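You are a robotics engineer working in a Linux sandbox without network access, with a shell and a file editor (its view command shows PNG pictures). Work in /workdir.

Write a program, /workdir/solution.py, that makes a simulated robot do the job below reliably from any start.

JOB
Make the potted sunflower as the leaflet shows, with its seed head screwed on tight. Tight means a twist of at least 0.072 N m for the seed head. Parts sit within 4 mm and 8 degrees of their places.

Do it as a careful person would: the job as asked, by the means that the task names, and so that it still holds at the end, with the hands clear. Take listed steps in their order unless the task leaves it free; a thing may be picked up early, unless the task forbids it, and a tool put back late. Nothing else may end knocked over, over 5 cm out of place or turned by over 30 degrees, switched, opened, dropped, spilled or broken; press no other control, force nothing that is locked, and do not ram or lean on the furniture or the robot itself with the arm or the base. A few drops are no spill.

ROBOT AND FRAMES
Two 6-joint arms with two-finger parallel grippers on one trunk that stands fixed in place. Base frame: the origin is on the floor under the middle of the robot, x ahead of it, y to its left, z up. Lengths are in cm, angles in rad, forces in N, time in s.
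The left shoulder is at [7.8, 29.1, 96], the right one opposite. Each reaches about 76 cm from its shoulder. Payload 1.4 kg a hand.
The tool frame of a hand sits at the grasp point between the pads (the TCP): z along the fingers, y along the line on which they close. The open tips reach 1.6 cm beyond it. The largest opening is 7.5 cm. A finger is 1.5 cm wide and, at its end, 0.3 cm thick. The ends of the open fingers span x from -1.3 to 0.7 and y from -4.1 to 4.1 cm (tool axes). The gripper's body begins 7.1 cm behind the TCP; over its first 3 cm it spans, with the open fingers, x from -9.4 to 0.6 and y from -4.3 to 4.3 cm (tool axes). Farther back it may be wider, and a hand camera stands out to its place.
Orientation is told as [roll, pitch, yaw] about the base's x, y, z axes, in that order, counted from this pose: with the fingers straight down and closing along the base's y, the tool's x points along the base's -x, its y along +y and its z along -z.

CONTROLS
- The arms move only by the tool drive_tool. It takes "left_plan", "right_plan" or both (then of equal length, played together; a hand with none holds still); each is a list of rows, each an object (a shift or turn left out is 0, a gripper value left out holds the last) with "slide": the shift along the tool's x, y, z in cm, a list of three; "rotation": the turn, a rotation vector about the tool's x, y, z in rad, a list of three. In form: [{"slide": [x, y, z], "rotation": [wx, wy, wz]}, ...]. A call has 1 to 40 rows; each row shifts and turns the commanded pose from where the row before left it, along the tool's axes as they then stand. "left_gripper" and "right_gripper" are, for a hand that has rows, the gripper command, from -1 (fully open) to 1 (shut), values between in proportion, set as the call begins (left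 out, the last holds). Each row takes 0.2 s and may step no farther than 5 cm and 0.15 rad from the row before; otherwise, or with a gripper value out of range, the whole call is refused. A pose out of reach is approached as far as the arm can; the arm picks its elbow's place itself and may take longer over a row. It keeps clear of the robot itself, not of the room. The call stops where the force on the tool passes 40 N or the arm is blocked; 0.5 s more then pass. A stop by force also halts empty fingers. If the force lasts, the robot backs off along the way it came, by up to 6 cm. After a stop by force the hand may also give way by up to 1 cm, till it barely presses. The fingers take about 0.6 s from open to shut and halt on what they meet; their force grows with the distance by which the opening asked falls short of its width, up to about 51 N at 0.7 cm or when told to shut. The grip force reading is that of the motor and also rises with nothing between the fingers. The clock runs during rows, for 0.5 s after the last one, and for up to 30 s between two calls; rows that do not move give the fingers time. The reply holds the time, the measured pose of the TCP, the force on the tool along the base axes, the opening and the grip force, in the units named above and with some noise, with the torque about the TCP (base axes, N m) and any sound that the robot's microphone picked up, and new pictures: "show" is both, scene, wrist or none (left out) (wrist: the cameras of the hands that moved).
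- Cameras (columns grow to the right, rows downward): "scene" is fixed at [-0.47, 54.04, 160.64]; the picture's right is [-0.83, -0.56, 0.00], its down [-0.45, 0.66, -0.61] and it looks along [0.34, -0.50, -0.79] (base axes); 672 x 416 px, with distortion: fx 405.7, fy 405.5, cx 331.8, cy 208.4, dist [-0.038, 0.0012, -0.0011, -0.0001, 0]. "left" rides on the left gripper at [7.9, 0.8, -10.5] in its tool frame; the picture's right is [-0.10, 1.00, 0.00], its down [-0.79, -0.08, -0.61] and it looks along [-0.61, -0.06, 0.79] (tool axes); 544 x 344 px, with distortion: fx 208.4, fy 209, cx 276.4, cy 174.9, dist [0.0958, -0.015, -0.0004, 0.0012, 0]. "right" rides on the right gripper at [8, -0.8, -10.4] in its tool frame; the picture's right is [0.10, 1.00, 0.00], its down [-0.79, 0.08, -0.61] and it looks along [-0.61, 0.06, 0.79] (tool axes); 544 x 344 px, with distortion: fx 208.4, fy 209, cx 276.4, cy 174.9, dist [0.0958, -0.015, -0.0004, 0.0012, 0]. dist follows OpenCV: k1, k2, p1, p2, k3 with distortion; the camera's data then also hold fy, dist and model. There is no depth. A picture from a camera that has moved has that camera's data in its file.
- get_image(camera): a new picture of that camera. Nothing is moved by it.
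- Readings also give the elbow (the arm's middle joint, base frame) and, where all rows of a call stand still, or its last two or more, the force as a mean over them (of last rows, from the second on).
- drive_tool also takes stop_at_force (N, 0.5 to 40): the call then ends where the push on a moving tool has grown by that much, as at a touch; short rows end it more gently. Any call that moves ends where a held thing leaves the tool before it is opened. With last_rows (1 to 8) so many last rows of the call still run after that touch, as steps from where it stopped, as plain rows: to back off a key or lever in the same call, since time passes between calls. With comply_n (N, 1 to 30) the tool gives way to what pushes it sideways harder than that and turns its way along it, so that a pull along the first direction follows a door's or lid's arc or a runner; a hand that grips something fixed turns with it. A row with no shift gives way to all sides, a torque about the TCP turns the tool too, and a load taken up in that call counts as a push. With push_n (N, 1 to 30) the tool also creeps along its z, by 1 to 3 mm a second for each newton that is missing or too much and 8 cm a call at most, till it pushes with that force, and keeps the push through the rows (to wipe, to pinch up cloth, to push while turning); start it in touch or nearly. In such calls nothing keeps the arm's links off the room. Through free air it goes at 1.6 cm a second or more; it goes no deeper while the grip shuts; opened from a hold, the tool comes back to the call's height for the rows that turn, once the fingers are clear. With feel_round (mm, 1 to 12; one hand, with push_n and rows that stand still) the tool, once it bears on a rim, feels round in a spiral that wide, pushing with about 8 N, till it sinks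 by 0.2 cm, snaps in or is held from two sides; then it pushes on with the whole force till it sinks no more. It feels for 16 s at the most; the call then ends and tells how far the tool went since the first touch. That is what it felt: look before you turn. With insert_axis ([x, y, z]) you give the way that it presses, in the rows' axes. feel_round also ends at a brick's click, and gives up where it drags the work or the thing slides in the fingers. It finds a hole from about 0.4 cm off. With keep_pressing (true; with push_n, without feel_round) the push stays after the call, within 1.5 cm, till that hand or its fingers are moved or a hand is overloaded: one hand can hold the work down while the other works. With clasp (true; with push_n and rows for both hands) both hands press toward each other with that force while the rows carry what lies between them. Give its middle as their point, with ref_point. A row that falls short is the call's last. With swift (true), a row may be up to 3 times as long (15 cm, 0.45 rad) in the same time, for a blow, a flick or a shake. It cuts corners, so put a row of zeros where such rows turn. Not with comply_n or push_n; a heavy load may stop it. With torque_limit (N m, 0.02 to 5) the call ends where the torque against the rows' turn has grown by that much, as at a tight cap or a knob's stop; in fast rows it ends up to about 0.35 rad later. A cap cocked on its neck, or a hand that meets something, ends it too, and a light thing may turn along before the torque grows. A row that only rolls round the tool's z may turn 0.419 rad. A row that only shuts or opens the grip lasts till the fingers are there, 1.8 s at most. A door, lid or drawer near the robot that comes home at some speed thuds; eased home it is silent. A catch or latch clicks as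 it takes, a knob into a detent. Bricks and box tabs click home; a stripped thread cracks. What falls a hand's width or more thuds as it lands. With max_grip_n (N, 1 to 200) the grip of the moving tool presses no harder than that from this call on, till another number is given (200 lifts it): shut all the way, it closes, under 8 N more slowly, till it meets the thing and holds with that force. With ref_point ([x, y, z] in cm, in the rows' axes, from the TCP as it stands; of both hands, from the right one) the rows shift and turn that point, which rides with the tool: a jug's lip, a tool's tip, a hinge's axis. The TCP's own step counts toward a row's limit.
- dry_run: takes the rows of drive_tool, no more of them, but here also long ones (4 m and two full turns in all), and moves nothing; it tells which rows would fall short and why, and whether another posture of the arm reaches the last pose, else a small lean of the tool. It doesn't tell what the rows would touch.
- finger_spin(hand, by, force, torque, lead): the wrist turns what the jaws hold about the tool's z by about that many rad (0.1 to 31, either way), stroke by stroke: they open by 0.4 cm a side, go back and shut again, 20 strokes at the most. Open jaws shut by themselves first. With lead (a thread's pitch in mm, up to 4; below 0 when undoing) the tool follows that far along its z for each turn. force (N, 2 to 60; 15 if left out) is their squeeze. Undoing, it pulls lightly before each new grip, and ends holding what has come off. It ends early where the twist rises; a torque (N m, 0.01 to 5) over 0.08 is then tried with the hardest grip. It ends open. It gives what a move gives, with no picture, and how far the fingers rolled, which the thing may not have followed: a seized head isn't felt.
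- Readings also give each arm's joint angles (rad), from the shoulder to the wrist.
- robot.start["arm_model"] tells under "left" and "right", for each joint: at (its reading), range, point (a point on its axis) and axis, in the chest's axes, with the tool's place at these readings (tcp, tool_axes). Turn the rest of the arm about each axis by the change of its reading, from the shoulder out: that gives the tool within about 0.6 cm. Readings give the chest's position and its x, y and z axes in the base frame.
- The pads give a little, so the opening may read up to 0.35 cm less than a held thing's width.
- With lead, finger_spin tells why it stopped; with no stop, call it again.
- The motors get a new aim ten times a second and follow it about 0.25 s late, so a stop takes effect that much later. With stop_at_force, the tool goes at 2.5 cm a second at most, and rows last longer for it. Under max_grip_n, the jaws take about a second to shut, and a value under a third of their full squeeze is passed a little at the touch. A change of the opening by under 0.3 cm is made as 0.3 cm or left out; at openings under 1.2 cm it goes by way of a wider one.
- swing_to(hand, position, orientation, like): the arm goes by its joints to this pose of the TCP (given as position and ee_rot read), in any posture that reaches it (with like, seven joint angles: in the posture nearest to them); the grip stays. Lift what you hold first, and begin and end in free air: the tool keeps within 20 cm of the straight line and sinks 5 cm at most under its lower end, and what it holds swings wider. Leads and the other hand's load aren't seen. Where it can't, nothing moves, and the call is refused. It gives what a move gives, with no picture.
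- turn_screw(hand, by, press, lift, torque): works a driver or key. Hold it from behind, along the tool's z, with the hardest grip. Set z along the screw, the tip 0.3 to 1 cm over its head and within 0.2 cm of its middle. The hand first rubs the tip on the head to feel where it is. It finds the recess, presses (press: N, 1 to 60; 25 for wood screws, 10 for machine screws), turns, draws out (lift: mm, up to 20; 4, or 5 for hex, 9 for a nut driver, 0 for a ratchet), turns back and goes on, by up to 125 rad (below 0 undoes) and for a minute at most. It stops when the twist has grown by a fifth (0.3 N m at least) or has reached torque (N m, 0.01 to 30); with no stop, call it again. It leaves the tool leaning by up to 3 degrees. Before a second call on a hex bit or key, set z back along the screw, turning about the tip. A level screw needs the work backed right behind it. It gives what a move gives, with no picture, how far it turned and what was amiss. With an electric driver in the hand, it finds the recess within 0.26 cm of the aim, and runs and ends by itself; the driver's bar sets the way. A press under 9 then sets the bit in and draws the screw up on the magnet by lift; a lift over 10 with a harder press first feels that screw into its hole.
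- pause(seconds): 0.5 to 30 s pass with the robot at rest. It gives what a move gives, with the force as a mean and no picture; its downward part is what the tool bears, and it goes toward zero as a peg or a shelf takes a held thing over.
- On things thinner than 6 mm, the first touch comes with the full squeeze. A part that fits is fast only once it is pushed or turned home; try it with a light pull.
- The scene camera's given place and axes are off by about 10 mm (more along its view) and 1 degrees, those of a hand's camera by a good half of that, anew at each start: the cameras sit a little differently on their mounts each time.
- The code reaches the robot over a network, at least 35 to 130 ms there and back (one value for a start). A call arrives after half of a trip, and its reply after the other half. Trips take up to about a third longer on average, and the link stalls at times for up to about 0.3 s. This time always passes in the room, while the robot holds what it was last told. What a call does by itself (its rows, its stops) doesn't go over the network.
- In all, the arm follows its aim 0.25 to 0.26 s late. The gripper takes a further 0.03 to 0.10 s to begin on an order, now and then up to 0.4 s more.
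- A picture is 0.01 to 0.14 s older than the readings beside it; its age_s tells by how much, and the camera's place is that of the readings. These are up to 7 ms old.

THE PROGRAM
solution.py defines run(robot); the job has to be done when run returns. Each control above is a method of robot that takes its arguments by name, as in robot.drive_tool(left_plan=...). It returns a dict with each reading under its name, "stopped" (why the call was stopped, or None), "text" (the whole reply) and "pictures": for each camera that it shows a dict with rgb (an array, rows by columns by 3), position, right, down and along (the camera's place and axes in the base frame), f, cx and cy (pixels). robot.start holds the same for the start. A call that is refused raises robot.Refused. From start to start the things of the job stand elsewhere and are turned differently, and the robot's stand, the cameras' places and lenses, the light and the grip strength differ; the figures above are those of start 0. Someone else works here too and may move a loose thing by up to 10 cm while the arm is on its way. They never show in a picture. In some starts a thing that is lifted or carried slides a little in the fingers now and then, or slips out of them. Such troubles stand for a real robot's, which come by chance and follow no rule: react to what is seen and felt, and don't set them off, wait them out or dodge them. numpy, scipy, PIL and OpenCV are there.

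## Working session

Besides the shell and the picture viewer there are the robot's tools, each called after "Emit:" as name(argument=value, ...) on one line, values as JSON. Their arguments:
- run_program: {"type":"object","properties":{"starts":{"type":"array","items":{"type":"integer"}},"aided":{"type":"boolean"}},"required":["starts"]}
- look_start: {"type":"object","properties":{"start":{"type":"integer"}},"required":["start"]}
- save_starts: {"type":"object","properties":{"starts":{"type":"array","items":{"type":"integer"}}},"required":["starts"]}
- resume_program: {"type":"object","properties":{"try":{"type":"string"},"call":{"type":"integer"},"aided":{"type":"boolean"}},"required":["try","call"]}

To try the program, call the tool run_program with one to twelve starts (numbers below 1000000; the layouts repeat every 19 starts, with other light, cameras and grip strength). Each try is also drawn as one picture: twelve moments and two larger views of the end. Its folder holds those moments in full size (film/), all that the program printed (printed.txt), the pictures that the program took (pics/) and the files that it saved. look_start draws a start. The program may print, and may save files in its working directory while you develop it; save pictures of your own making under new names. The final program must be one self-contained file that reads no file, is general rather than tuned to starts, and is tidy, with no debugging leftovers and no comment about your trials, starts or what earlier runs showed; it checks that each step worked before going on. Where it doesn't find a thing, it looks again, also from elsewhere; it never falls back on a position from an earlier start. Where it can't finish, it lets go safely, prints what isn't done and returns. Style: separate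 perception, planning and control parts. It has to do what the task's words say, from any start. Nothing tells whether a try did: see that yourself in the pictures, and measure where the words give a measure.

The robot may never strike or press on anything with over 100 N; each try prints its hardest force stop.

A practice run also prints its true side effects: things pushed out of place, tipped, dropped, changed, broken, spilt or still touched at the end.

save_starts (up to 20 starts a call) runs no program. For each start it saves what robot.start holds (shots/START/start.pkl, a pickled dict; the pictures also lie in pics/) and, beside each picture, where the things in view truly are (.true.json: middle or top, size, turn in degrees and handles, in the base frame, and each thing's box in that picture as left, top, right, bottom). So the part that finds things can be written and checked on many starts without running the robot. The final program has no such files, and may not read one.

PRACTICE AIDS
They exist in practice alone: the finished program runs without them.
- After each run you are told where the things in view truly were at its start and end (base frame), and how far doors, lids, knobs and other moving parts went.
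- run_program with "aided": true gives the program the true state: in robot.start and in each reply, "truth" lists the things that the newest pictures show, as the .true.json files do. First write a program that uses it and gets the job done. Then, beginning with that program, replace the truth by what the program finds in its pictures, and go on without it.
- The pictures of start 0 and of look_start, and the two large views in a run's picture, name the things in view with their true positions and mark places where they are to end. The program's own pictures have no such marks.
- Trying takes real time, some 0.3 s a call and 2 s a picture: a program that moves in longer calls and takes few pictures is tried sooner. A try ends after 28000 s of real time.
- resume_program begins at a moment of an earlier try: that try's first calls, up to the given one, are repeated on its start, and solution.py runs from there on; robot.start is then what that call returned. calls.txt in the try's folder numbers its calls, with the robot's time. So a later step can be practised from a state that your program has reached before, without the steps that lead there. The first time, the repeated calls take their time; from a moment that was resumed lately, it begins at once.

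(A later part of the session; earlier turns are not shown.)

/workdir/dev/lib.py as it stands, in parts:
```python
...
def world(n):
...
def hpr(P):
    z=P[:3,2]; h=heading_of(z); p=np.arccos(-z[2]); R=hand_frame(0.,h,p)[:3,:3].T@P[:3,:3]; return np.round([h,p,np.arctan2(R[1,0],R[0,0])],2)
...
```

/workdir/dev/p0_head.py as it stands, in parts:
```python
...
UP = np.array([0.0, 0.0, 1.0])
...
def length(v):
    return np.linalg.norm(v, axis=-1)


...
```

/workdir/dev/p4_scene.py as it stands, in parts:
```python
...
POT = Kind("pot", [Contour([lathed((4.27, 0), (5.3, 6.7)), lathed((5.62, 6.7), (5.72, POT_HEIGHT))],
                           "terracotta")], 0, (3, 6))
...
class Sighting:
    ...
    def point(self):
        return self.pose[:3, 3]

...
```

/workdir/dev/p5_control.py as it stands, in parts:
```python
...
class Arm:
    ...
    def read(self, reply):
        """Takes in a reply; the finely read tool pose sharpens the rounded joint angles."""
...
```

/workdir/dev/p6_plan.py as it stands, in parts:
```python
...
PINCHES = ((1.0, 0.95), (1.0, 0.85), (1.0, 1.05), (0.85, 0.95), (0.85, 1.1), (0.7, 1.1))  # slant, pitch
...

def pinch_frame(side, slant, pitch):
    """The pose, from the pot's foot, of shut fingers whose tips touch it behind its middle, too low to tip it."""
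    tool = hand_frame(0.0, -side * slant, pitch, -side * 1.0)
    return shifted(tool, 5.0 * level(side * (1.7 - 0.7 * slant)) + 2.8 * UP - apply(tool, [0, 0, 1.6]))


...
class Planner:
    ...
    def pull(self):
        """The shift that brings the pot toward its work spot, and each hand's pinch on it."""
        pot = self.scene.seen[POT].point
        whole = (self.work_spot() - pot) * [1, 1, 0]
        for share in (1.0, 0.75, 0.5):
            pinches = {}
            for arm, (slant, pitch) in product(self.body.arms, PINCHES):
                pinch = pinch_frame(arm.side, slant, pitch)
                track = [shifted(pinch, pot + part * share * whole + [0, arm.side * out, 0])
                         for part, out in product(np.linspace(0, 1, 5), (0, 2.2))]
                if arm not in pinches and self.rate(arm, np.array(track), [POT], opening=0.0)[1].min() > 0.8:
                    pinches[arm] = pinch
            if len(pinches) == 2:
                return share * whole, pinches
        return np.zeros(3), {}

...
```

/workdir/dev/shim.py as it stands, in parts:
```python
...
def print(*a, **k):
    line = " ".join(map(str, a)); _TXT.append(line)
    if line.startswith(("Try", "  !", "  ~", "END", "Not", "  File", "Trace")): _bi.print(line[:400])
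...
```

```bash
cd /workdir/dev; cat > ed.py <<'E'
def sub(f,a,b):
    f={'0':'p0_head.py','2':'p2_shapes.py','3':'p3_vision.py','4':'p4_scene.py','5':'p5_control.py','6':'p6_plan.py','7':'p7_job.py','8':'p8_job.py'}.get(str(f),f)
    s=open(f).read(); assert s.count(a)==1,(f,s.count(a),a); open(f,'w').write(s.replace(a,b))
def cut(f,a,b,new=''):
    f={'0':'p0_head.py','2':'p2_shapes.py','3':'p3_vision.py','4':'p4_scene.py','5':'p5_control.py','6':'p6_plan.py','7':'p7_job.py','8':'p8_job.py'}.get(str(f),f)
    s=open(f).read(); assert s.count(a)==1,(f,s.count(a),a); i=s.index(a); j=s.index(b,i); open(f,'w').write(s[:i]+new+s[j:])
E
python3 - <<'E'
from ed import *
sub(6,'def pinch_frame(side, slant, pitch):','def pinch_frame(side, height, slant, pitch):')
sub(6,'+ 2.8 * UP - apply','+ height * UP - apply')
sub(6,'''for arm, (slant, pitch) in product(self.body.arms, PINCHES):
                pinch = pinch_frame(arm.side, slant, pitch)''','''for arm, height, (slant, pitch) in product(self.body.arms, (2.8, 3.7), PINCHES):
                pinch = pinch_frame(arm.side, height, slant, pitch)''')
E
cat > t.py <<'E'
from lib import *
for n in (6,11):
    b,sc,pl=world(n); t=time.time(); p,h=pl.pull(); print(n,sc.seen[POT].point[:2],p[:2].round(1),[(hpr(x)[:2],x[2,3]) for x in h.values()],[round(float(length((sc.seen[POT].point+p-a.base)[:2])),1) for a in b.arms],round(time.time()-t,1))
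E
python3 t.py; python3 build.py
```

```text
6 [47.5  1.5] [-6.9 -1. ] [(array([-1.  ,  0.95]), np.float64(3.7306929431422136)), (array([1.  , 0.95]), np.float64(4.630692943142214))] [45.4, 46.1] 0.1
11 [45.6 -9.8] [-11.6   2. ] [(array([-1.  ,  0.95]), np.float64(4.630692943142214)), (array([1.  , 0.95]), np.float64(3.7306929431422136))] [47.0, 35.7] 0.1
1760 lines
```

Emit:
run_program(starts=[0,1,2,3,5,6], aided=true)

```text
start 0: the program ran to its end; ended at 366 s after 171 calls; force stops 0; side effects: none; picture: runs/024_start0/film.png
truly, at the start (base frame, cm): plaster-filled flower pot middle [53.8, 5.6, 79.4], turned 78.0 degrees; sunflower stem middle [49.2, -27.7, 85.6], turned -81.0 degrees; leaf pair middle [41.5, -31.4, 76.9], turned -75.0 degrees; calyx middle [46.3, 27.9, 76.4], turned -73.0 degrees; large petal ring middle [33.9, 37.6, 76.6], turned 8.0 degrees; small petal ring middle [42.6, -14.9, 76.6], turned 26.0 degrees; seed head middle [33.6, 19.8, 76.7], turned 76.0 degrees; petal board middle [40.9, 30.8, 75.7], turned -92.0 degrees; stem board middle [43.3, -19.5, 76.7], turned -81.0 degrees; glue gun plug middle [30.8, -50.0, 60.0], turned -90.0 degrees
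truly, at the end (base frame, cm): plaster-filled flower pot middle [39.0, 1.6, 79.4], turned 80.0 degrees; sunflower stem middle [39.0, 1.6, 90.4], turned -10.0 degrees; leaf pair middle [39.0, 1.7, 90.2], turned -26.0 degrees; calyx middle [40.4, 24.1, 76.4], turned -71.0 degrees; large petal ring middle [33.9, 37.6, 76.6], turned 8.0 degrees; small petal ring middle [42.6, -14.9, 76.6], turned 26.0 degrees; seed head middle [33.6, 19.8, 76.7], turned 76.0 degrees; petal board middle [40.9, 30.8, 75.7], turned -92.0 degrees; stem board middle [43.3, -19.5, 76.7], turned -81.0 degrees; green floral tape roll middle [61.0, 44.5, 75.6], turned -90.0 degrees
Trying again: the calyx is not where it was.
Trying again: a pose is out of the right arm's reach.
Trying again: a pose is out of the right arm's reach.
Trying again: a pose is out of the right arm's reach.
Trying again: a pose is out of the right arm's reach.
END <run_path>.Trouble: the calyx could not be put in its place ['olution.py", line 1750, in run', 'on.py", line 1669, in <lambda>', 'olution.py", line 1596, in add']
END ['step 3 done: call 124 clock [218.4] cpu 3'] []

start 1: the program ran to its end; ended at 252 s after 90 calls; force stops 0; side effects: none; picture: runs/024_start1/film.png
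truly, at the start (base frame, cm): plaster-filled flower pot middle [55.5, 7.5, 79.4], turned 14.0 degrees; sunflower stem middle [54.0, -25.0, 85.6], turned -87.0 degrees; leaf pair middle [39.2, -27.2, 76.7], turned -59.0 degrees; calyx middle [37.2, 34.0, 76.2], turned 30.0 degrees; large petal ring middle [50.3, 32.1, 76.7], turned 103.0 degrees; small petal ring middle [53.9, -18.3, 76.6], turned 0.0 degrees; seed head middle [37.2, 18.7, 76.6], turned -43.0 degrees; glue gun plug middle [35.8, -50.0, 60.0], turned -90.0 degrees; petal board middle [47.2, 30.5, 75.7], turned -90.0 degrees; stem board middle [49.1, -16.3, 76.7], turned -87.0 degrees
truly, at the end (base frame, cm): plaster-filled flower pot middle [51.3, 5.9, 79.4], turned 14.0 degrees; sunflower stem middle [54.0, -25.0, 85.6], turned -87.0 degrees; leaf pair middle [39.2, -27.2, 76.7], turned -59.0 degrees; calyx middle [37.2, 34.0, 76.2], turned 30.0 degrees; large petal ring middle [50.3, 32.1, 76.7], turned 103.0 degrees; small petal ring middle [53.9, -18.3, 76.6], turned 0.0 degrees; seed head middle [37.2, 18.7, 76.6], turned -43.0 degrees; petal board middle [47.2, 30.5, 75.7], turned -90.0 degrees; stem board middle [49.1, -16.3, 76.7], turned -87.0 degrees
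Trying again: the pot is not where it should be.
Trying again: the pot is not where it should be.
Trying again: the pot is not where it should be.
END <run_path>.Trouble: the pot could not be brought within reach ['olution.py", line 1750, in run', 'n.py", line 1501, in fetch_pot']
END ['step 0 done: call 15 clock [16.5] cpu 7'] []

start 2: the program ran to its end; ended at 853 s after 448 calls; force stops 0; side effects: none; picture: runs/024_start2/film.png
truly, at the start (base frame, cm): plaster-filled flower pot middle [42.7, -10.3, 79.4], turned -105.0 degrees; sunflower stem middle [37.7, -43.9, 85.6], turned -102.0 degrees; leaf pair middle [27.6, -27.8, 76.9], turned 61.0 degrees; calyx middle [37.1, 10.6, 76.4], turned -87.0 degrees; large petal ring middle [34.5, 30.5, 76.6], turned -123.0 degrees; small petal ring middle [42.2, -36.3, 76.6], turned 1.0 degrees; seed head middle [27.9, 3.7, 76.4], turned -139.0 degrees; petal board middle [32.2, 18.9, 75.7], turned -87.0 degrees; stem board middle [35.1, -34.2, 76.7], turned -102.0 degrees; sunflower leaflet middle [63.3, -9.9, 87.0], turned -86.0 degrees; green floral tape roll middle [51.0, 29.5, 75.6], turned -90.0 degrees
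truly, at the end (base frame, cm): plaster-filled flower pot middle [33.8, -6.4, 79.4], turned -101.0 degrees; sunflower stem middle [33.7, -6.4, 90.4], turned -11.0 degrees; leaf pair middle [33.8, -6.4, 90.2], turned 36.0 degrees; calyx middle [33.8, -6.4, 95.7], turned -110.0 degrees; large petal ring middle [33.7, -6.4, 97.1], turned -162.0 degrees; small petal ring middle [33.7, -6.4, 98.6], turned 52.0 degrees; seed head middle [27.9, 3.6, 76.4], turned -141.0 degrees; stem board middle [35.1, -34.2, 76.7], turned -102.0 degrees; petal board middle [32.3, 18.9, 75.7], turned -87.0 degrees; spare glue stick middle [47.5, 42.0, 75.3], turned -86.0 degrees; green floral tape roll middle [51.0, 29.5, 75.6], turned -90.0 degrees; pliers middle [54.8, 39.8, 75.8], turned -80.0 degrees
Trying again: the fingers could not be brought round the large petal ring.
Trying again: the stem is not where it should be.
Trying again: the fingers could not be brought round the large petal ring.
Trying again: neither hand can take the seed head where it lies.
Trying again: neither hand can take the seed head where it lies.
Trying again: neither hand can take the seed head where it lies.
Trying again: neither hand can take the seed head where it lies.
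Trying again: neither hand can take the seed head where it lies.
END <run_path>.Trouble: the seed head could not be put in its place ['olution.py", line 1750, in run', 'on.py", line 1669, in <lambda>', 'olution.py", line 1596, in add']
END ['step 6 done: call 378 clock [657.5] cpu 3'] []

start 3: the program ran to its end; ended at 1036 s after 573 calls; force stops 0; side effects: none; picture: runs/024_start3/film.png
truly, at the start (base frame, cm): plaster-filled flower pot middle [50.0, -3.7, 79.4], turned 121.0 degrees; sunflower stem middle [48.1, -41.5, 85.6], turned -100.0 degrees; leaf pair middle [38.6, -22.7, 76.9], turned -123.0 degrees; calyx middle [48.7, 16.0, 76.4], turned -82.0 degrees; large petal ring middle [35.3, 31.3, 76.6], turned -159.0 degrees; small petal ring middle [52.9, -28.2, 76.6], turned 168.0 degrees; seed head middle [35.2, 17.4, 76.7], turned 108.0 degrees; stem board middle [45.3, -31.8, 76.7], turned -100.0 degrees; petal board middle [43.1, 23.8, 75.7], turned -82.0 degrees; spare glue stick middle [57.5, 47.0, 75.3], turned -86.0 degrees; glue gun plug middle [30.8, -60.0, 60.0], turned -90.0 degrees
truly, at the end (base frame, cm): plaster-filled flower pot middle [40.6, -1.9, 79.4], turned 159.0 degrees; sunflower stem middle [40.6, -1.9, 90.4], turned -22.0 degrees; leaf pair middle [40.6, -1.9, 90.2], turned -56.0 degrees; calyx middle [40.6, -1.9, 95.7], turned -67.0 degrees; large petal ring middle [40.6, -1.9, 97.1], turned -168.0 degrees; small petal ring middle [40.6, -1.9, 98.6], turned -130.0 degrees; seed head middle [40.6, -1.9, 100.5], turned 71.0 degrees; petal board middle [43.2, 23.8, 75.7], turned -82.0 degrees; stem board middle [45.3, -31.8, 76.7], turned -100.0 degrees; green floral tape roll middle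 [61.0, 34.5, 75.6], turned -90.0 degrees
Trying again: the leaf pair is not where it was.
Trying again: the fingers could not be brought round the leaf pair.
  ! 212 stopped in row 8 (left hand): the held thing left the tool; the commanded pose is now the measured one []
Trying again: a part slipped out of the left hand.
Trying again: the fingers could not be brought round the small petal ring.
Trying again: the seed head did not stay on the plant.
Trying again: a pose is out of the right arm's reach.
Trying again: neither hand can take the seed head where it lies.
Trying again: neither hand can take the seed head where it lies.
Trying again: neither hand can take the seed head where it lies.
END <run_path>.Trouble: the seed head could not be put in its place ['olution.py", line 1750, in run', 'on.py", line 1669, in <lambda>', 'olution.py", line 1596, in add']
END ['step 6 done: call 425 clock [712.8] cpu 10'] []

start 5: the program ran to its end; ended at 520 s after 208 calls; force stops 0; side effects: none; picture: runs/024_start5/film.png
truly, at the start (base frame, cm): plaster-filled flower pot middle [43.0, -4.0, 79.4], turned 20.0 degrees; sunflower stem middle [38.0, -39.6, 85.6], turned -83.0 degrees; leaf pair middle [30.0, -30.2, 76.9], turned 178.0 degrees; calyx middle [24.4, 19.4, 76.4], turned -32.0 degrees; large petal ring middle [37.3, 28.3, 76.7], turned 175.0 degrees; small petal ring middle [23.1, -21.0, 76.6], turned 107.0 degrees; seed head middle [26.1, 5.7, 76.4], turned -126.0 degrees; petal board middle [33.3, 20.5, 75.7], turned -90.0 degrees; stem board middle [32.4, -31.2, 76.7], turned -83.0 degrees; sunflower leaflet middle [63.6, -4.9, 87.0], turned -86.0 degrees; green floral tape roll middle [51.0, 34.5, 75.6], turned -90.0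 degrees
truly, at the end (base frame, cm): plaster-filled flower pot middle [38.8, -2.1, 79.4], turned 25.0 degrees; sunflower stem middle [30.6, -14.5, 76.2], turned -157.0 degrees; leaf pair middle [30.0, -30.2, 76.9], turned 178.0 degrees; calyx middle [24.4, 19.4, 76.4], turned -32.0 degrees; small petal ring middle [23.1, -21.0, 76.6], turned 107.0 degrees; seed head middle [26.1, 5.7, 76.4], turned -126.0 degrees; stem board middle [32.4, -31.2, 76.7], turned -83.0 degrees; petal board middle [33.3, 20.5, 75.7], turned -90.0 degrees
truly, parts that move: desk lamp switch slides from 0 (shut) to 2 (open) mm: -0 at the start, -0 to -0 on the way, -0 at the end
  ! 41 stopped in row 21 (right hand): the held thing left the tool; the commanded pose is now the measured one []
Trying again: a part slipped out of the right hand.
Trying again: the stem is nowhere to be seen.
Trying again: the stem is nowhere to be seen.
Trying again: the stem is nowhere to be seen.
Trying again: the stem is nowhere to be seen.
END <run_path>.Trouble: the stem could not be put in its place ['olution.py", line 1750, in run', 'on.py", line 1669, in <lambda>', 'olution.py", line 1596, in add']
END ['step 1 done: call 30 clock [78.2] cpu 1'] []

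start 6: the program ran to its end; ended at 660 s after 470 calls; force stops 0; side effects: none; picture: runs/024_start6/film.png
truly, at the start (base frame, cm): plaster-filled flower pot middle [47.5, 1.5, 79.4], turned -90.0 degrees; sunflower stem middle [49.2, -29.8, 85.6], turned -81.0 degrees; leaf pair middle [38.4, -34.3, 76.9], turned 58.0 degrees; calyx middle [41.9, 17.8, 76.4], turned 16.0 degrees; large petal ring middle [36.9, 39.6, 76.7], turned 144.0 degrees; small petal ring middle [43.1, -10.6, 76.6], turned 174.0 degrees; seed head middle [32.4, 2.9, 75.9], turned -114.0 degrees; petal board middle [39.7, 30.9, 75.7], turned -90.0 degrees; stem board middle [43.3, -21.6, 76.7], turned -81.0 degrees; green floral tape roll middle [56.0, 39.5, 75.6], turned -90.0 degrees
truly, at the end (base frame, cm): plaster-filled flower pot middle [44.4, 1.6, 79.4], turned -110.0 degrees; sunflower stem middle [44.4, 1.6, 90.4], turned -20.0 degrees; leaf pair middle [44.4, 1.9, 96.2], turned 79.0 degrees; calyx middle [41.9, 17.8, 76.4], turned 16.0 degrees; large petal ring middle [36.9, 39.6, 76.7], turned 144.0 degrees; small petal ring middle [43.1, -10.6, 76.6], turned 174.0 degrees; seed head middle [32.4, 2.9, 75.9], turned -114.0 degrees; petal board middle [39.7, 30.9, 75.7], turned -90.0 degrees; stem board middle [43.3, -21.6, 76.7], turned -81.0 degrees; green floral tape roll middle [56.0, 39.5, 75.6], turned -90.0 degrees; spare glue stick middle [52.5, 52.0, 75.3], turned -86.0 degrees
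Trying again: the fingers could not be brought round the leaf pair.
Trying again: the leaf pair would not go in.
Trying again: the fingers did not close on the leaf pair.
Trying again: the fingers did not close on the leaf pair.
Trying again: the fingers did not close on the leaf pair.
END <run_path>.Trouble: the leaf pair could not be put in its place ['olution.py", line 1750, in run', 'on.py", line 1669, in <lambda>', 'olution.py", line 1596, in add']
END ['step 2 done: call 64 clock [129.3] cpu 3'] []
```

```bash
cd /workdir/dev; wc -l p*.py shim.py lib.py; cat p7_job.py
```

```text
  165 p0_head.py
   37 p2_shapes.py
  189 p3_vision.py
  236 p4_scene.py
  259 p5_control.py
  306 p6_plan.py
  472 p7_job.py
   84 shim.py
  101 lib.py
 1849 total
# ==================================================================================== job

# places to look from: reach, azimuth, height, pitch, swivel
SURVEY = ((24, 0.0, 100, 0.0, 0.0), (27, 0.65, 100, 0.15, 0.0), (34, 0.55, 100, 0.55, -0.55),
          (28, -0.25, 99, 0.4, 0.65))
ELSEWHERE = ((30, -0.5, 102, 0.35, 0.0), (42, 0.0, 102, 0.6, 0.0), (44, 0.3, 104, 0.7, 0.5),
             (20, 0.9, 102, 0.0, 0.3))
PITCHES = {STEM: (0.9, 0.8, 1.0), SEED_HEAD: (0.5, 0.6)}
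SQUEEZE, TURNING_SQUEEZE = 25.0, 7.0  # N
TIGHT = 0.12                          # N m; the twist to be felt, with a margin over the 0.072 asked for


class Hands:
    """Moves of the hands that are planned round the things and steered by sight."""

    def __init__(self, robot):
        self.body, self.scene = Body(robot), Scene()
        self.planner = Planner(self.body, self.scene)
        self.taken_at = {}  # arm: where its fingers took what they hold

    def go(self, arm, q, ignoring=()):
        if q is None:
            raise Trouble(f"the {arm.name} arm has no room where it is needed")
        if not self.body.travel({arm: self.planner.route(arm, q, ignoring)}):
            raise Trouble(f"the {arm.name} arm was stopped on its way")

    def go_to(self, arm, pose):
        q, room, _ = self.planner.rate(arm, pose[None])
        self.go(arm, q[0] if room[0] > -1 else None)

    def rest(self, *arms):
        for arm in arms:
            if np.abs(arm.q - self.planner.home[arm]).max() > 0.06:
                self.go(arm, self.planner.home[arm])
            if arm.opening > 0.2 and arm not in self.scene.held:
                self.body.set_opening({arm: 0.0})
            arm.drift = np.eye(4)

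    def watch(self, holder, point, elevation, track=()):
        """Brings the other hand's camera to see point, clear of the holder and of its track of tool poses."""
        arm = self.body.other(holder)
        holder_q = np.array([holder.q, *(holder.solve(pose)[0] for pose in track)])
        self.go(arm, self.planner.watch(arm, point, elevation, holder_q))

    def observe(self, arm, kind, spread=0.7):
        """Measures a part anew with the camera of the hand that is at it."""
        covariance = doubt(spread, 0.4, 0.01, 0.001) if kind is STEM else doubt(spread, 0.6 * spread, 0.1, 0.1)
        seen = measure(kind, [self.body.look(arm)], self.scene.seen[kind].pose, covariance, (16, 11, 7, 4, 3, 2))
        if seen.support < LIKELY:
            raise Trouble(f"the {kind.name} is not where it was")
        self.scene.seen[kind] = seen
        return seen.pose

    def fit_plant(self, views, touched=True, pot=POT, newest=None):
        """Fits the plant, what is held and perhaps a new part's guess (kind, pose in its mate) to both views."""
        things, riders = self.scene.plant(pot, touched)
        for arm, (kind, _) in self.scene.held.items():
            spread = doubt(0.25, 0.25, 0.08, 0.08) if touched else doubt(0.1, 0.1, 0.03, 0.03)
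            spread[5, 5] *= 1e-3 if kind is STEM else 1
            things[kind] = Sighting(self.scene.carried(arm), spread)
            riders.append((kind, views[arm]))
        if newest:
            kind, pose = newest
            things[kind] = Sighting(self.scene.mate(kind) @ pose, doubt(0.1, 1.0, 0.05, 0.005 if kind is STEM else 0.2))
            riders += [(kind, STEM)] * (kind is not STEM)
        slack = doubt(0.5, 0.3, 0.01, 0.01) if touched else doubt(0.2, 0.15, 0.005, 0.005)
        found, cameras = measure_together(things, {view: slack for view in views.values()},
                                          (16, 11, 7, 4, 3, 2, 2) if touched else (7, 4, 3, 2, 2), riders)
        found[POT] = found.pop(pot)
        return found, cameras

    def adopt(self, found, cameras):
        """Takes over a fit of the plant, and corrects both arms by it."""
        for view, camera in cameras.items():
            view.arm.drift = camera @ inverse(view.camera) @ view.arm.drift
        for arm, (kind, _) in self.scene.held.items():
            self.scene.held[arm] = kind, inverse(arm.pose) @ found.pop(kind).pose
        self.scene.seen.update(found)

    def sight(self, touched=True, pot=POT):
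        """Measures the plant and what is held with both cameras."""
        found, cameras = self.fit_plant({arm: self.body.look(arm) for arm in self.body.arms}, touched, pot)
        for kind in [STEM if self.scene.built else POT] + [kind for kind, _ in self.scene.held.values()]:
            if found[kind].support < LIKELY:
                raise Trouble(f"the {kind.name} is not where it should be")
        self.adopt(found, cameras)

    def see_on_plant(self, kind, yaw):
        """Looks with both cameras for a part on the plant's axis, from its seat up; tells whether it is there."""
        views = {arm: self.body.look(arm) for arm in self.body.arms}
        top = SOIL_HEIGHT - STEM_SEAT if kind is STEM else STEM_LENGTH
        turns = np.arange(0, 2 * np.pi / kind.repeats - 0.1, 0.52) if kind.repeats else [0.0]
        for turned, height in product(turns, np.arange(SEATS[kind], top, 1.2)):
            found, cameras = self.fit_plant(views, newest=(kind, upright(height * UP, yaw + turned)))
            if found[kind].support > SURE:
                self.adopt(found, cameras)
                return True
        return False

    def grasp(self, arm, kind, grip):
        """Steers the fingers round a part by sight and grips it."""
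        body, scene = self.body, self.scene
        body.set_opening({arm: 2 * kind.radius + (2.4 if kind is STEM else 1.5)})
        self.go_to(arm, backed_off(kind, scene.seen[kind].pose, grip, 4.5))
        pose = self.observe(arm, kind)
        for attempt in range(5):
            body.slide(arm, backed_off(kind, pose, grip, 1.7), 0.6)
            body.slide(arm, self.observe(arm, kind) @ grip, 0.5, free=False)
            pose = self.observe(arm, kind)
            miss = turn(-UP * yaw_of(grip)) @ (apply(inverse(pose), arm.pose[:3, 3]) - grip[:3, 3])
            print("  pick", miss, arm.force)
            room = [0.4, 0.5, 0.6] if kind is STEM else [0.25, 0.45, 0.45 if arm.force[2] > 3 else 0.2]
            if np.all(np.abs(miss) < np.array(room) * (1 + 0.2 * attempt)):
                break
        else:
            raise Trouble(f"the fingers could not be brought round the {kind.name}")
        body.set_opening({arm: 0.0}, SQUEEZE)
        if abs(arm.opening - 2 * kind.radius + 0.15) > 0.45:
            raise Trouble(f"the fingers did not close on the {kind.name}")
        scene.held[arm] = kind, inverse(arm.pose) @ self.observe(arm, kind, 0.3)
        print("  corner", turn(-UP * yaw_of(grip)) @ apply(inverse(scene.held[arm][1]), FINGER_CORNER), arm.opening)
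        arm.held_width, self.taken_at[arm] = arm.opening, arm.pose
        del scene.seen[kind]

    def let_go(self, arm):
        """Opens the fingers and draws them back."""
        body = self.body
        body.ease(arm)
        if arm in self.scene.held:
            kind = self.scene.held[arm][0]
            self.scene.seen[kind] = Sighting(self.scene.carried(arm), doubt(0.3, 0.3, 0.03, 0.03))
            del self.scene.held[arm]
        body.set_opening({arm: min(arm.opening + 1.8, FULL_OPENING)})
        self.draw_back(arm)

    def draw_back(self, arm):
        """Draws the fingers back along themselves, as far as the arm's reach allows."""
        path = between(arm.pose, arm.pose @ frame(origin=[0, 0, -4.5]), 0.6)
        self.body.drive({arm: arm.solve(path)[0]})

    def place(self, arm, kind, height, twist=0.0, speed=0.3, free=False):
        """Slides the held part, upright, to this height on its mate's axis."""
        part, mate = self.scene.carried(arm), self.scene.mate(kind)
        swing = turn(UP * twist) @ turn_onto(part[:3, 2], mate[:3, 2])
        goal = shifted(turned_about(arm.pose, part[:3, 3], swing), apply(mate, height * UP) - part[:3, 3])
        self.body.slide(arm, goal, speed, free=free)

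    def height_of(self, arm, kind):
        """How high the held part is in its mate's frame."""
        return apply(inverse(self.scene.mate(kind)), self.scene.carried(arm)[:3, 3])[2]

    def line_up(self, arm, kind, height, within, offset, twist):
        """Brings the held part over this height on its mate's axis; gives how far over it is."""
        body, gap = self.body, 0.65
        for attempt in range(16):
            self.sight(attempt == 0, POT_HOLE if kind is STEM else POT)
            part, mate = self.scene.carried(arm), self.scene.mate(kind)
            point, entry = part[:3, 3], apply(mate, height * UP) + offset
            rise, drift = point[2] - entry[2], body.dip_drift(arm, point)
            miss = (entry - point - drift * rise) * [1, 1, 0]
            spin = wrap(yaw_of(mate) + twist - yaw_of(part), np.pi / 2) if kind is STEM else 0.0
            swing = turn(UP * spin) @ turn_onto(part[:3, 2], mate[:3, 2])
            print("line", self.body.robot.n, miss[:2], round(rise, 2), turn_vector(swing).round(3))
            if length(miss) > 0.5 or length(turn_vector(swing)) > 0.04 + 0.004 * attempt or rise > 1.5:
                target = entry + (UP - drift) * (gap + 0.1 + min(0.4 * length(miss), 1.0))
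                body.slide(arm, shifted(turned_about(arm.pose, point, swing), target - point), 0.5)
            elif not 0.2 + 0.5 * length(miss) < rise < 1.15:
                body.dip(arm, point, rise - gap)
            elif length(miss) > within * (1 + 0.06 * attempt):
                body.trim(arm, point, miss, 0.7 * within)
            else:
                return rise
        raise Trouble(f"the {kind.name} could not be lined up")

    def enter(self, arm, kind, height, within):
        """Sets the held part into, or over, the opening at this height of its mate, till it has sunk in."""
        sink = 0.25 if kind is SEED_HEAD else 0.4
        for attempt, twist in enumerate((0.0, 0.1, -0.1, 0.0, 0.2, -0.2, 0.05, 0.3, -0.3)):
            offset = 0.05 * (attempt > 1) * level(2.4 * attempt) * np.sqrt(attempt / 2)
            rise = self.line_up(arm, kind, height, within, offset, twist)
            self.body.dip(arm, self.scene.carried(arm)[:3, 3], rise + 0.9)
            self.sight()
            depth = height - self.height_of(arm, kind)
            print("dip", height, apply(inverse(self.scene.mate(kind)), self.scene.carried(arm)[:3, 3]), arm.force)
            if depth > sink:
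                return
            self.body.dip(arm, self.scene.carried(arm)[:3, 3], -0.6 - max(depth, 0))
        raise Trouble(f"the {kind.name} would not go in")

    def swing(self, arm, grip, centre, start, end, free=False):
        """Turns a hand with this grip about the vertical through centre, from one yaw to another."""
        yaws = np.linspace(start, end, int(abs(end - start) / 0.1) + 2)[1:]
        path = arm.joints_for(np.array([upright(centre, yaw) @ grip for yaw in yaws]))
        if not self.body.drive({arm: path}, free):
            raise Trouble(f"the {arm.name} hand was stopped in its turn")


class Job(Hands):
    """The steps of the leaflet, each with its checks."""

    def survey(self):
        """Looks over the bench, calibrates both arms by it and finds all things."""
        body, scene, views = self.body, self.scene, []
        for arm in body.arms:
            if arm.pose[2, 3] < 98:
                body.slide(arm, hand_frame([*arm.pose[:2, 3], 100], 0.0, 0.35), 2.0)
        for index, place in enumerate(SURVEY):
            body.travel({arm: [station(arm, *place)] for arm in body.arms})
            views += [body.look(arm) for arm in body.arms]
            if index == 0:
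                body.set_opening({arm: 0.0 for arm in body.arms})
                views += [body.look(arm) for arm in body.arms]
        for arm in body.arms:
            calibrate_fingers(arm, [view for view in views if view.arm is arm])
        views = views[2:]
        calibrate_arms(body.arms, views)
        scene.boards = list(calibrate_arms(body.arms, views))
        for kind in (POT, *SEATS):
            self.note(kind, search(kind, views))
        scene.keep_off_leaflet()

    def note(self, kind, sighting):
        """Takes in what a search found.  The stem stands square to its board."""
        self.scene.seen.pop(kind, None)
        if sighting and kind is STEM:
            board = min(self.scene.boards, key=lambda pose: length(pose[:3, 3] - sighting.point))
            sighting.pose = upright(sighting.point, yaw_of(board))
        if sighting:
            self.scene.seen[kind] = sighting

    def find(self, kind):
        """Looks for a loose thing over the whole bench, from more and more places."""
        views, found = [], None
        for index, place in enumerate(SURVEY + ELSEWHERE):
            for arm in self.body.arms:
                q = station(arm, *place)
                if self.planner.clearance(arm, q[None])[0] > 2:
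                    self.go(arm, q)
                    views.append(self.body.look(arm))
            found = search(kind, views) if index else None
            if found:
                break
        self.note(kind, found)
        self.rest(*self.body.arms)
        if not found:
            raise Trouble(f"the {kind.name} is nowhere to be seen")

    def measure_pot(self):
        """Measures the pot and the yaw of its square hole from close by."""
        views = []
        for arm in self.body.arms:
            self.go(arm, self.planner.overlook(arm, self.scene.seen[POT].point + SOIL_HEIGHT * UP, 19))
            views.append(self.body.look(arm))
            self.rest(arm)
        pot = measure(POT, views, self.scene.seen[POT].pose, doubt(2, 0.3, 0.005, 0.005), (30, 20, 12, 8, 5, 3))
        if pot.support < SURE:
            raise Trouble("the pot is not where it should be")
        tries = [measure(POT_HOLE, views, upright(pot.point, yaw), doubt(0.3, 0.3, 0.005, 0.2), (4, 3, 2, 2))
                 for yaw in np.arange(4) * np.pi / 8]
        best = max(tries, key=lambda sighting: sighting.support)
        self.scene.seen[POT] = Sighting(upright([*best.point[:2], TABLE], yaw_of(best.pose)), best.covariance)

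    def pull_pot(self, pull, pinches):
        """Draws the pot along between the fingertips of both hands."""
        body, scene = self.body, self.scene

        def poses(shift, out):
            return {arm: shifted(pinch, scene.seen[POT].point + shift + [0, arm.side * out, 0])
                    for arm, pinch in pinches.items()}

        def slide(starts, goals, free):
            body.drive({arm: arm.joints_for(between(starts[arm], goals[arm], 0.6)) for arm in goals}, free)

        for arm, ready in poses(0, 2.2).items():
            self.go_to(arm, ready)
        self.sight()
        drawn = pull + 1.2 * unit(pull)
        slide({arm: arm.pose for arm in pinches}, poses(0, -1.7), False)
        slide(poses(0, -1.7), poses(drawn, -1.7), False)
        slide({arm: arm.pose for arm in pinches}, poses(drawn + UP, 3.0), True)
        scene.seen[POT].pose = shifted(scene.seen[POT].pose, pull)
        print("pull to", scene.seen[POT].point)
        self.rest(*body.arms)

    def fetch_pot(self):
        """Brings the pot to where both arms reach over the top of the stem."""
        for attempt in range(3):
            try:
                pull, pinches = self.planner.pull()
                if length(pull) > 1.5:
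                    self.pull_pot(pull, pinches)
                self.measure_pot()
                if attempt or length(self.planner.pull()[0]) < 4:
                    return
            except Trouble as trouble:
                print(f"Trying again: {trouble}.")
                self.rest(*self.body.arms)
                self.find(POT)
        raise Trouble("the pot could not be brought within reach")

    def take(self, kind):
        """Picks up a part so that it can be carried to its seat, and holds it over the plant, watched."""
        planner, scene, mate = self.planner, self.scene, self.scene.mate(kind)
        top = SOIL_HEIGHT - STEM_SEAT if kind is STEM else STEM_LENGTH
        on_plant = scene.over_seat(kind, scene.seen[kind].pose) < top - SEATS[kind] + 0.5
        points = apply(mate, np.outer([top + 2, SEATS[kind] + 1.6 * (kind is LEAVES)], UP))
        yaws = yaw_of(mate) + np.arange(0, 6.28, np.pi / 2 if kind is STEM else 0.15)
        ignoring, ways, known = [kind, *scene.built], [], {}
        for merit, arm, grip in planner.grips(kind, PITCHES.get(kind, (0.5, 0.6, 0.7)), ignoring if on_plant else [kind]):
            key = (arm, round(grip[2, 2], 3), round(yaw_of(grip), 3) if kind is STEM else 0)
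            if key not in known:
                known[key] = planner.carrying(arm, grip, points, yaws, ignoring)[1]
            ways.append((merit + known[key], arm, grip))
        merit, arm, grip = max(ways, key=lambda way: way[0], default=(-np.inf, None, None))
        if not np.isfinite(merit):
            raise Trouble(f"neither hand can take the {kind.name} where it lies")
        print("take", kind.name, arm.name, round(merit, 1), round(np.arccos(-grip[2, 2]), 2))
        self.grasp(arm, kind, grip)
        grip, yaw = inverse(scene.held[arm][1]), yaw_of(scene.carried(arm))
        if not on_plant:
            self.body.slide(arm, shifted(arm.pose, 5 * UP), 0.5)
            yaw, _ = planner.carrying(arm, grip, points, yaws, ignoring)
            self.go_to(arm, upright(points[0], yaw) @ grip)
        track = [upright(point, yaw) @ grip for point in points]
        if kind is SEED_HEAD:
            track += [upright(points[1], yaw) @ grip for yaw in planner.sweep(arm, grip, points[1])[::3]]
        self.watch(arm, apply(mate, (top + (kind is STEM)) * UP), 0.5 if kind is STEM else 0.1, track)
        return arm

    def plant_stem(self, arm):
        """Sets the stem's square foot into the pot's hole, and works it down to the bottom."""
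        lead_in = SOIL_HEIGHT - STEM_SEAT - 0.3
        if self.height_of(arm, STEM) > lead_in - 0.4:
            self.enter(arm, STEM, lead_in, 0.09)
        twists, before = [0.0, 0.09, -0.18, 0.27, -0.36, 0.18], np.inf
        while twists:
            height = self.height_of(arm, STEM)
            if height < 0.45:
                return
            twist = twists.pop(0) if height > before - 0.3 else 0.0
            self.place(arm, STEM, max(height - 1.3, -0.3), twist)
            self.sight()
            before = height
            print("stem", twist, apply(inverse(self.scene.mate(STEM)), self.scene.carried(arm)[:3, 3]), self.scene.carried(arm)[:2, 2], arm.force)

    def thread_on(self, arm, kind):
        """Passes a part's bore over the stem's tip, and for the leaves over its shoulder, down toward the seat."""
        steps = {STEM_LENGTH: 0.15, STEM_SHOULDER: 0.055} if kind is LEAVES else {STEM_LENGTH: 0.05}
        for step, within in steps.items():
            if step < STEM_LENGTH and self.height_of(arm, kind) > step + 1:
                self.place(arm, kind, step + 0.7)
            if self.height_of(arm, kind) > step - 0.25:
                self.enter(arm, kind, step, within)
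        if kind is SEED_HEAD:
            self.start_thread(arm)
        else:
            self.place(arm, kind, SEATS[kind] + (1.6 if kind is LEAVES else 0.2))

    def start_thread(self, arm):
        """Turns the seed head back on the thread's start, then on as far as the hand goes."""
        head = self.scene.carried(arm)
        centre, grip = head[:3, 3] - 0.2 * UP, inverse(upright(head[:3, 3], yaw_of(head))) @ arm.pose
        yaws = self.planner.sweep(arm, grip, centre)
        self.swing(arm, grip, centre, yaws.mean() + wrap(yaw_of(head) - yaws.mean()), yaws[0])
        self.swing(arm, grip, centre, yaws[0], yaws[-1])

    def seated(self, kind):
        room = THREAD_START - SEATS[kind] + 0.2 if kind is SEED_HEAD else 0.3
        seen = self.scene.seen[kind]
        print("check", kind.name, round(self.scene.over_seat(kind, seen.pose), 2), round(seen.tilt, 3), round(seen.support, 2))
        return self.scene.over_seat(kind, seen.pose) < room and seen.tilt < 0.12

    def add(self, kind):
        """Puts one part in its place; after a mishap it is looked for and taken again."""
        scene = self.scene
        for _ in range(5):
            try:
                if kind not in scene.seen:
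                    self.find(kind)
                arm = self.take(kind)
                self.plant_stem(arm) if kind is STEM else self.thread_on(arm, kind)
                yaw = yaw_of(inverse(scene.mate(kind)) @ scene.carried(arm))
                self.let_go(arm)
                if not self.see_on_plant(kind, yaw):
                    raise Trouble(f"the {kind.name} did not stay on the plant")
                self.rest(arm, self.body.other(arm))
            except Trouble as trouble:
                print(f"Trying again: {trouble}.")
                self.clear_hands()
                self.look_for(kind)
            if kind in scene.seen and self.seated(kind):
                scene.built.append(kind)
                return
        raise Trouble(f"the {kind.name} could not be put in its place")

    def clear_hands(self):
        """Frees both hands and takes them home.  A part that is not yet on the plant is put back."""
        body, scene = self.body, self.scene
        for arm, (kind, _) in list(scene.held.items()):
            top = SOIL_HEIGHT - STEM_SEAT if kind is STEM else STEM_LENGTH
            if arm.held_width is None:
                del scene.held[arm]
            elif scene.over_seat(kind, scene.carried(arm)) > top - SEATS[kind] - 0.2:
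                body.slide(arm, shifted(arm.pose, 2 * UP), 0.5)
                self.rest(body.other(arm))
                arm.drift = np.eye(4)
                self.go(arm, arm.joints_for(shifted(self.taken_at[arm], 5 * UP)))
                body.slide(arm, self.taken_at[arm], 0.4, free=False)
        for arm in sorted(body.arms, key=lambda arm: self.planner.clearance(arm, arm.q[None])[0]):
            if arm in scene.held or self.planner.clearance(arm, arm.q[None])[0] < 1.5:
                self.let_go(arm)
            self.rest(arm)

    def face_plant(self, height):
        """Brings both cameras to see the plant at this height over the table."""
        point = self.scene.seen[POT].point + height * UP
        for arm in self.body.arms:
            self.watch(self.body.other(arm), point, 0.25)

    def look_for(self, kind):
        """After a mishap: sees whether the part is on the plant; if not, it counts as lost."""
        self.scene.seen.pop(kind, None)
        self.face_plant(STEM_SEAT + (8 if kind is STEM else (SEATS[kind] + STEM_LENGTH) / 2))
        self.see_on_plant(kind, 0.0)
        self.rest(*self.body.arms)

    def tighten(self):
        """Screws the seed head down, stroke by stroke, till the twist is felt."""
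        body, scene, planner = self.body, self.scene, self.planner
        centre = scene.seen[SEED_HEAD].point
        grips = [shifted(grip_frame(SEED_HEAD, 0.0, pitch), -0.25 * UP) for pitch in (0.5, 0.6)]
        yaws, arm, grip = max(((planner.sweep(arm, grip, centre), arm, grip) for grip in grips for arm in body.arms),
                              key=lambda way: len(way[0]) - 0.01 * length(way[1].base - centre))
        body.set_opening({arm: 5.5})
        self.go_to(arm, upright(centre + 4 * UP, yaws[0]) @ grip)
        self.watch(arm, centre, 0.1, [upright(centre, yaw) @ grip for yaw in yaws[::3]])
        marks, free_twists = np.linspace(yaws[0], yaws[-1], 5), []
        for stroke in range(int(40 / (yaws[0] - yaws[-1]))):
            for attempt in range(4):
                self.sight()
                centre = scene.seen[SEED_HEAD].point
                goal = upright(centre, yaws[0]) @ grip
                miss = goal[:3, 3] - arm.pose[:3, 3]
                if length(miss[:2]) < 0.4 and abs(miss[2]) < 0.25:
                    break
                body.slide(arm, goal, 0.5)
            body.set_opening({arm: 0.0}, TURNING_SQUEEZE)
            row = []
            for start, end in zip(marks, marks[1:]):
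                self.swing(arm, grip, centre - 0.15 * UP, start, end)
                friction = np.clip(np.median(free_twists), 0, 0.2) if len(free_twists) > 3 else 0.05
                row.append(arm.moment[2])
                if arm.moment[2] - friction > 0.75 * TIGHT and body.feel_twist(arm, 5) - friction > TIGHT:
                    print("tight", stroke, np.array(row), friction, scene.over_seat(SEED_HEAD, scene.seen[SEED_HEAD].pose))
                    self.let_go(arm)
                    self.sight()
                    self.rest(arm, body.other(arm))
                    return
                free_twists.append(arm.moment[2])
            print("stroke", stroke, attempt, miss, np.array(row), arm.opening, round(scene.over_seat(SEED_HEAD, scene.seen[SEED_HEAD].pose), 2))
            body.ease(arm)
            body.set_opening({arm: 5.5})
            self.swing(arm, grip, centre, yaws[-1], yaws[0], free=True)
        raise Trouble("the seed head did not come tight")

    def steps(self):
        return [self.survey, self.fetch_pot] + [lambda kind=kind: self.add(kind) for kind in SEATS] + [self.tighten]


def run(robot):
    for step in Job(robot).steps():
        step()
```

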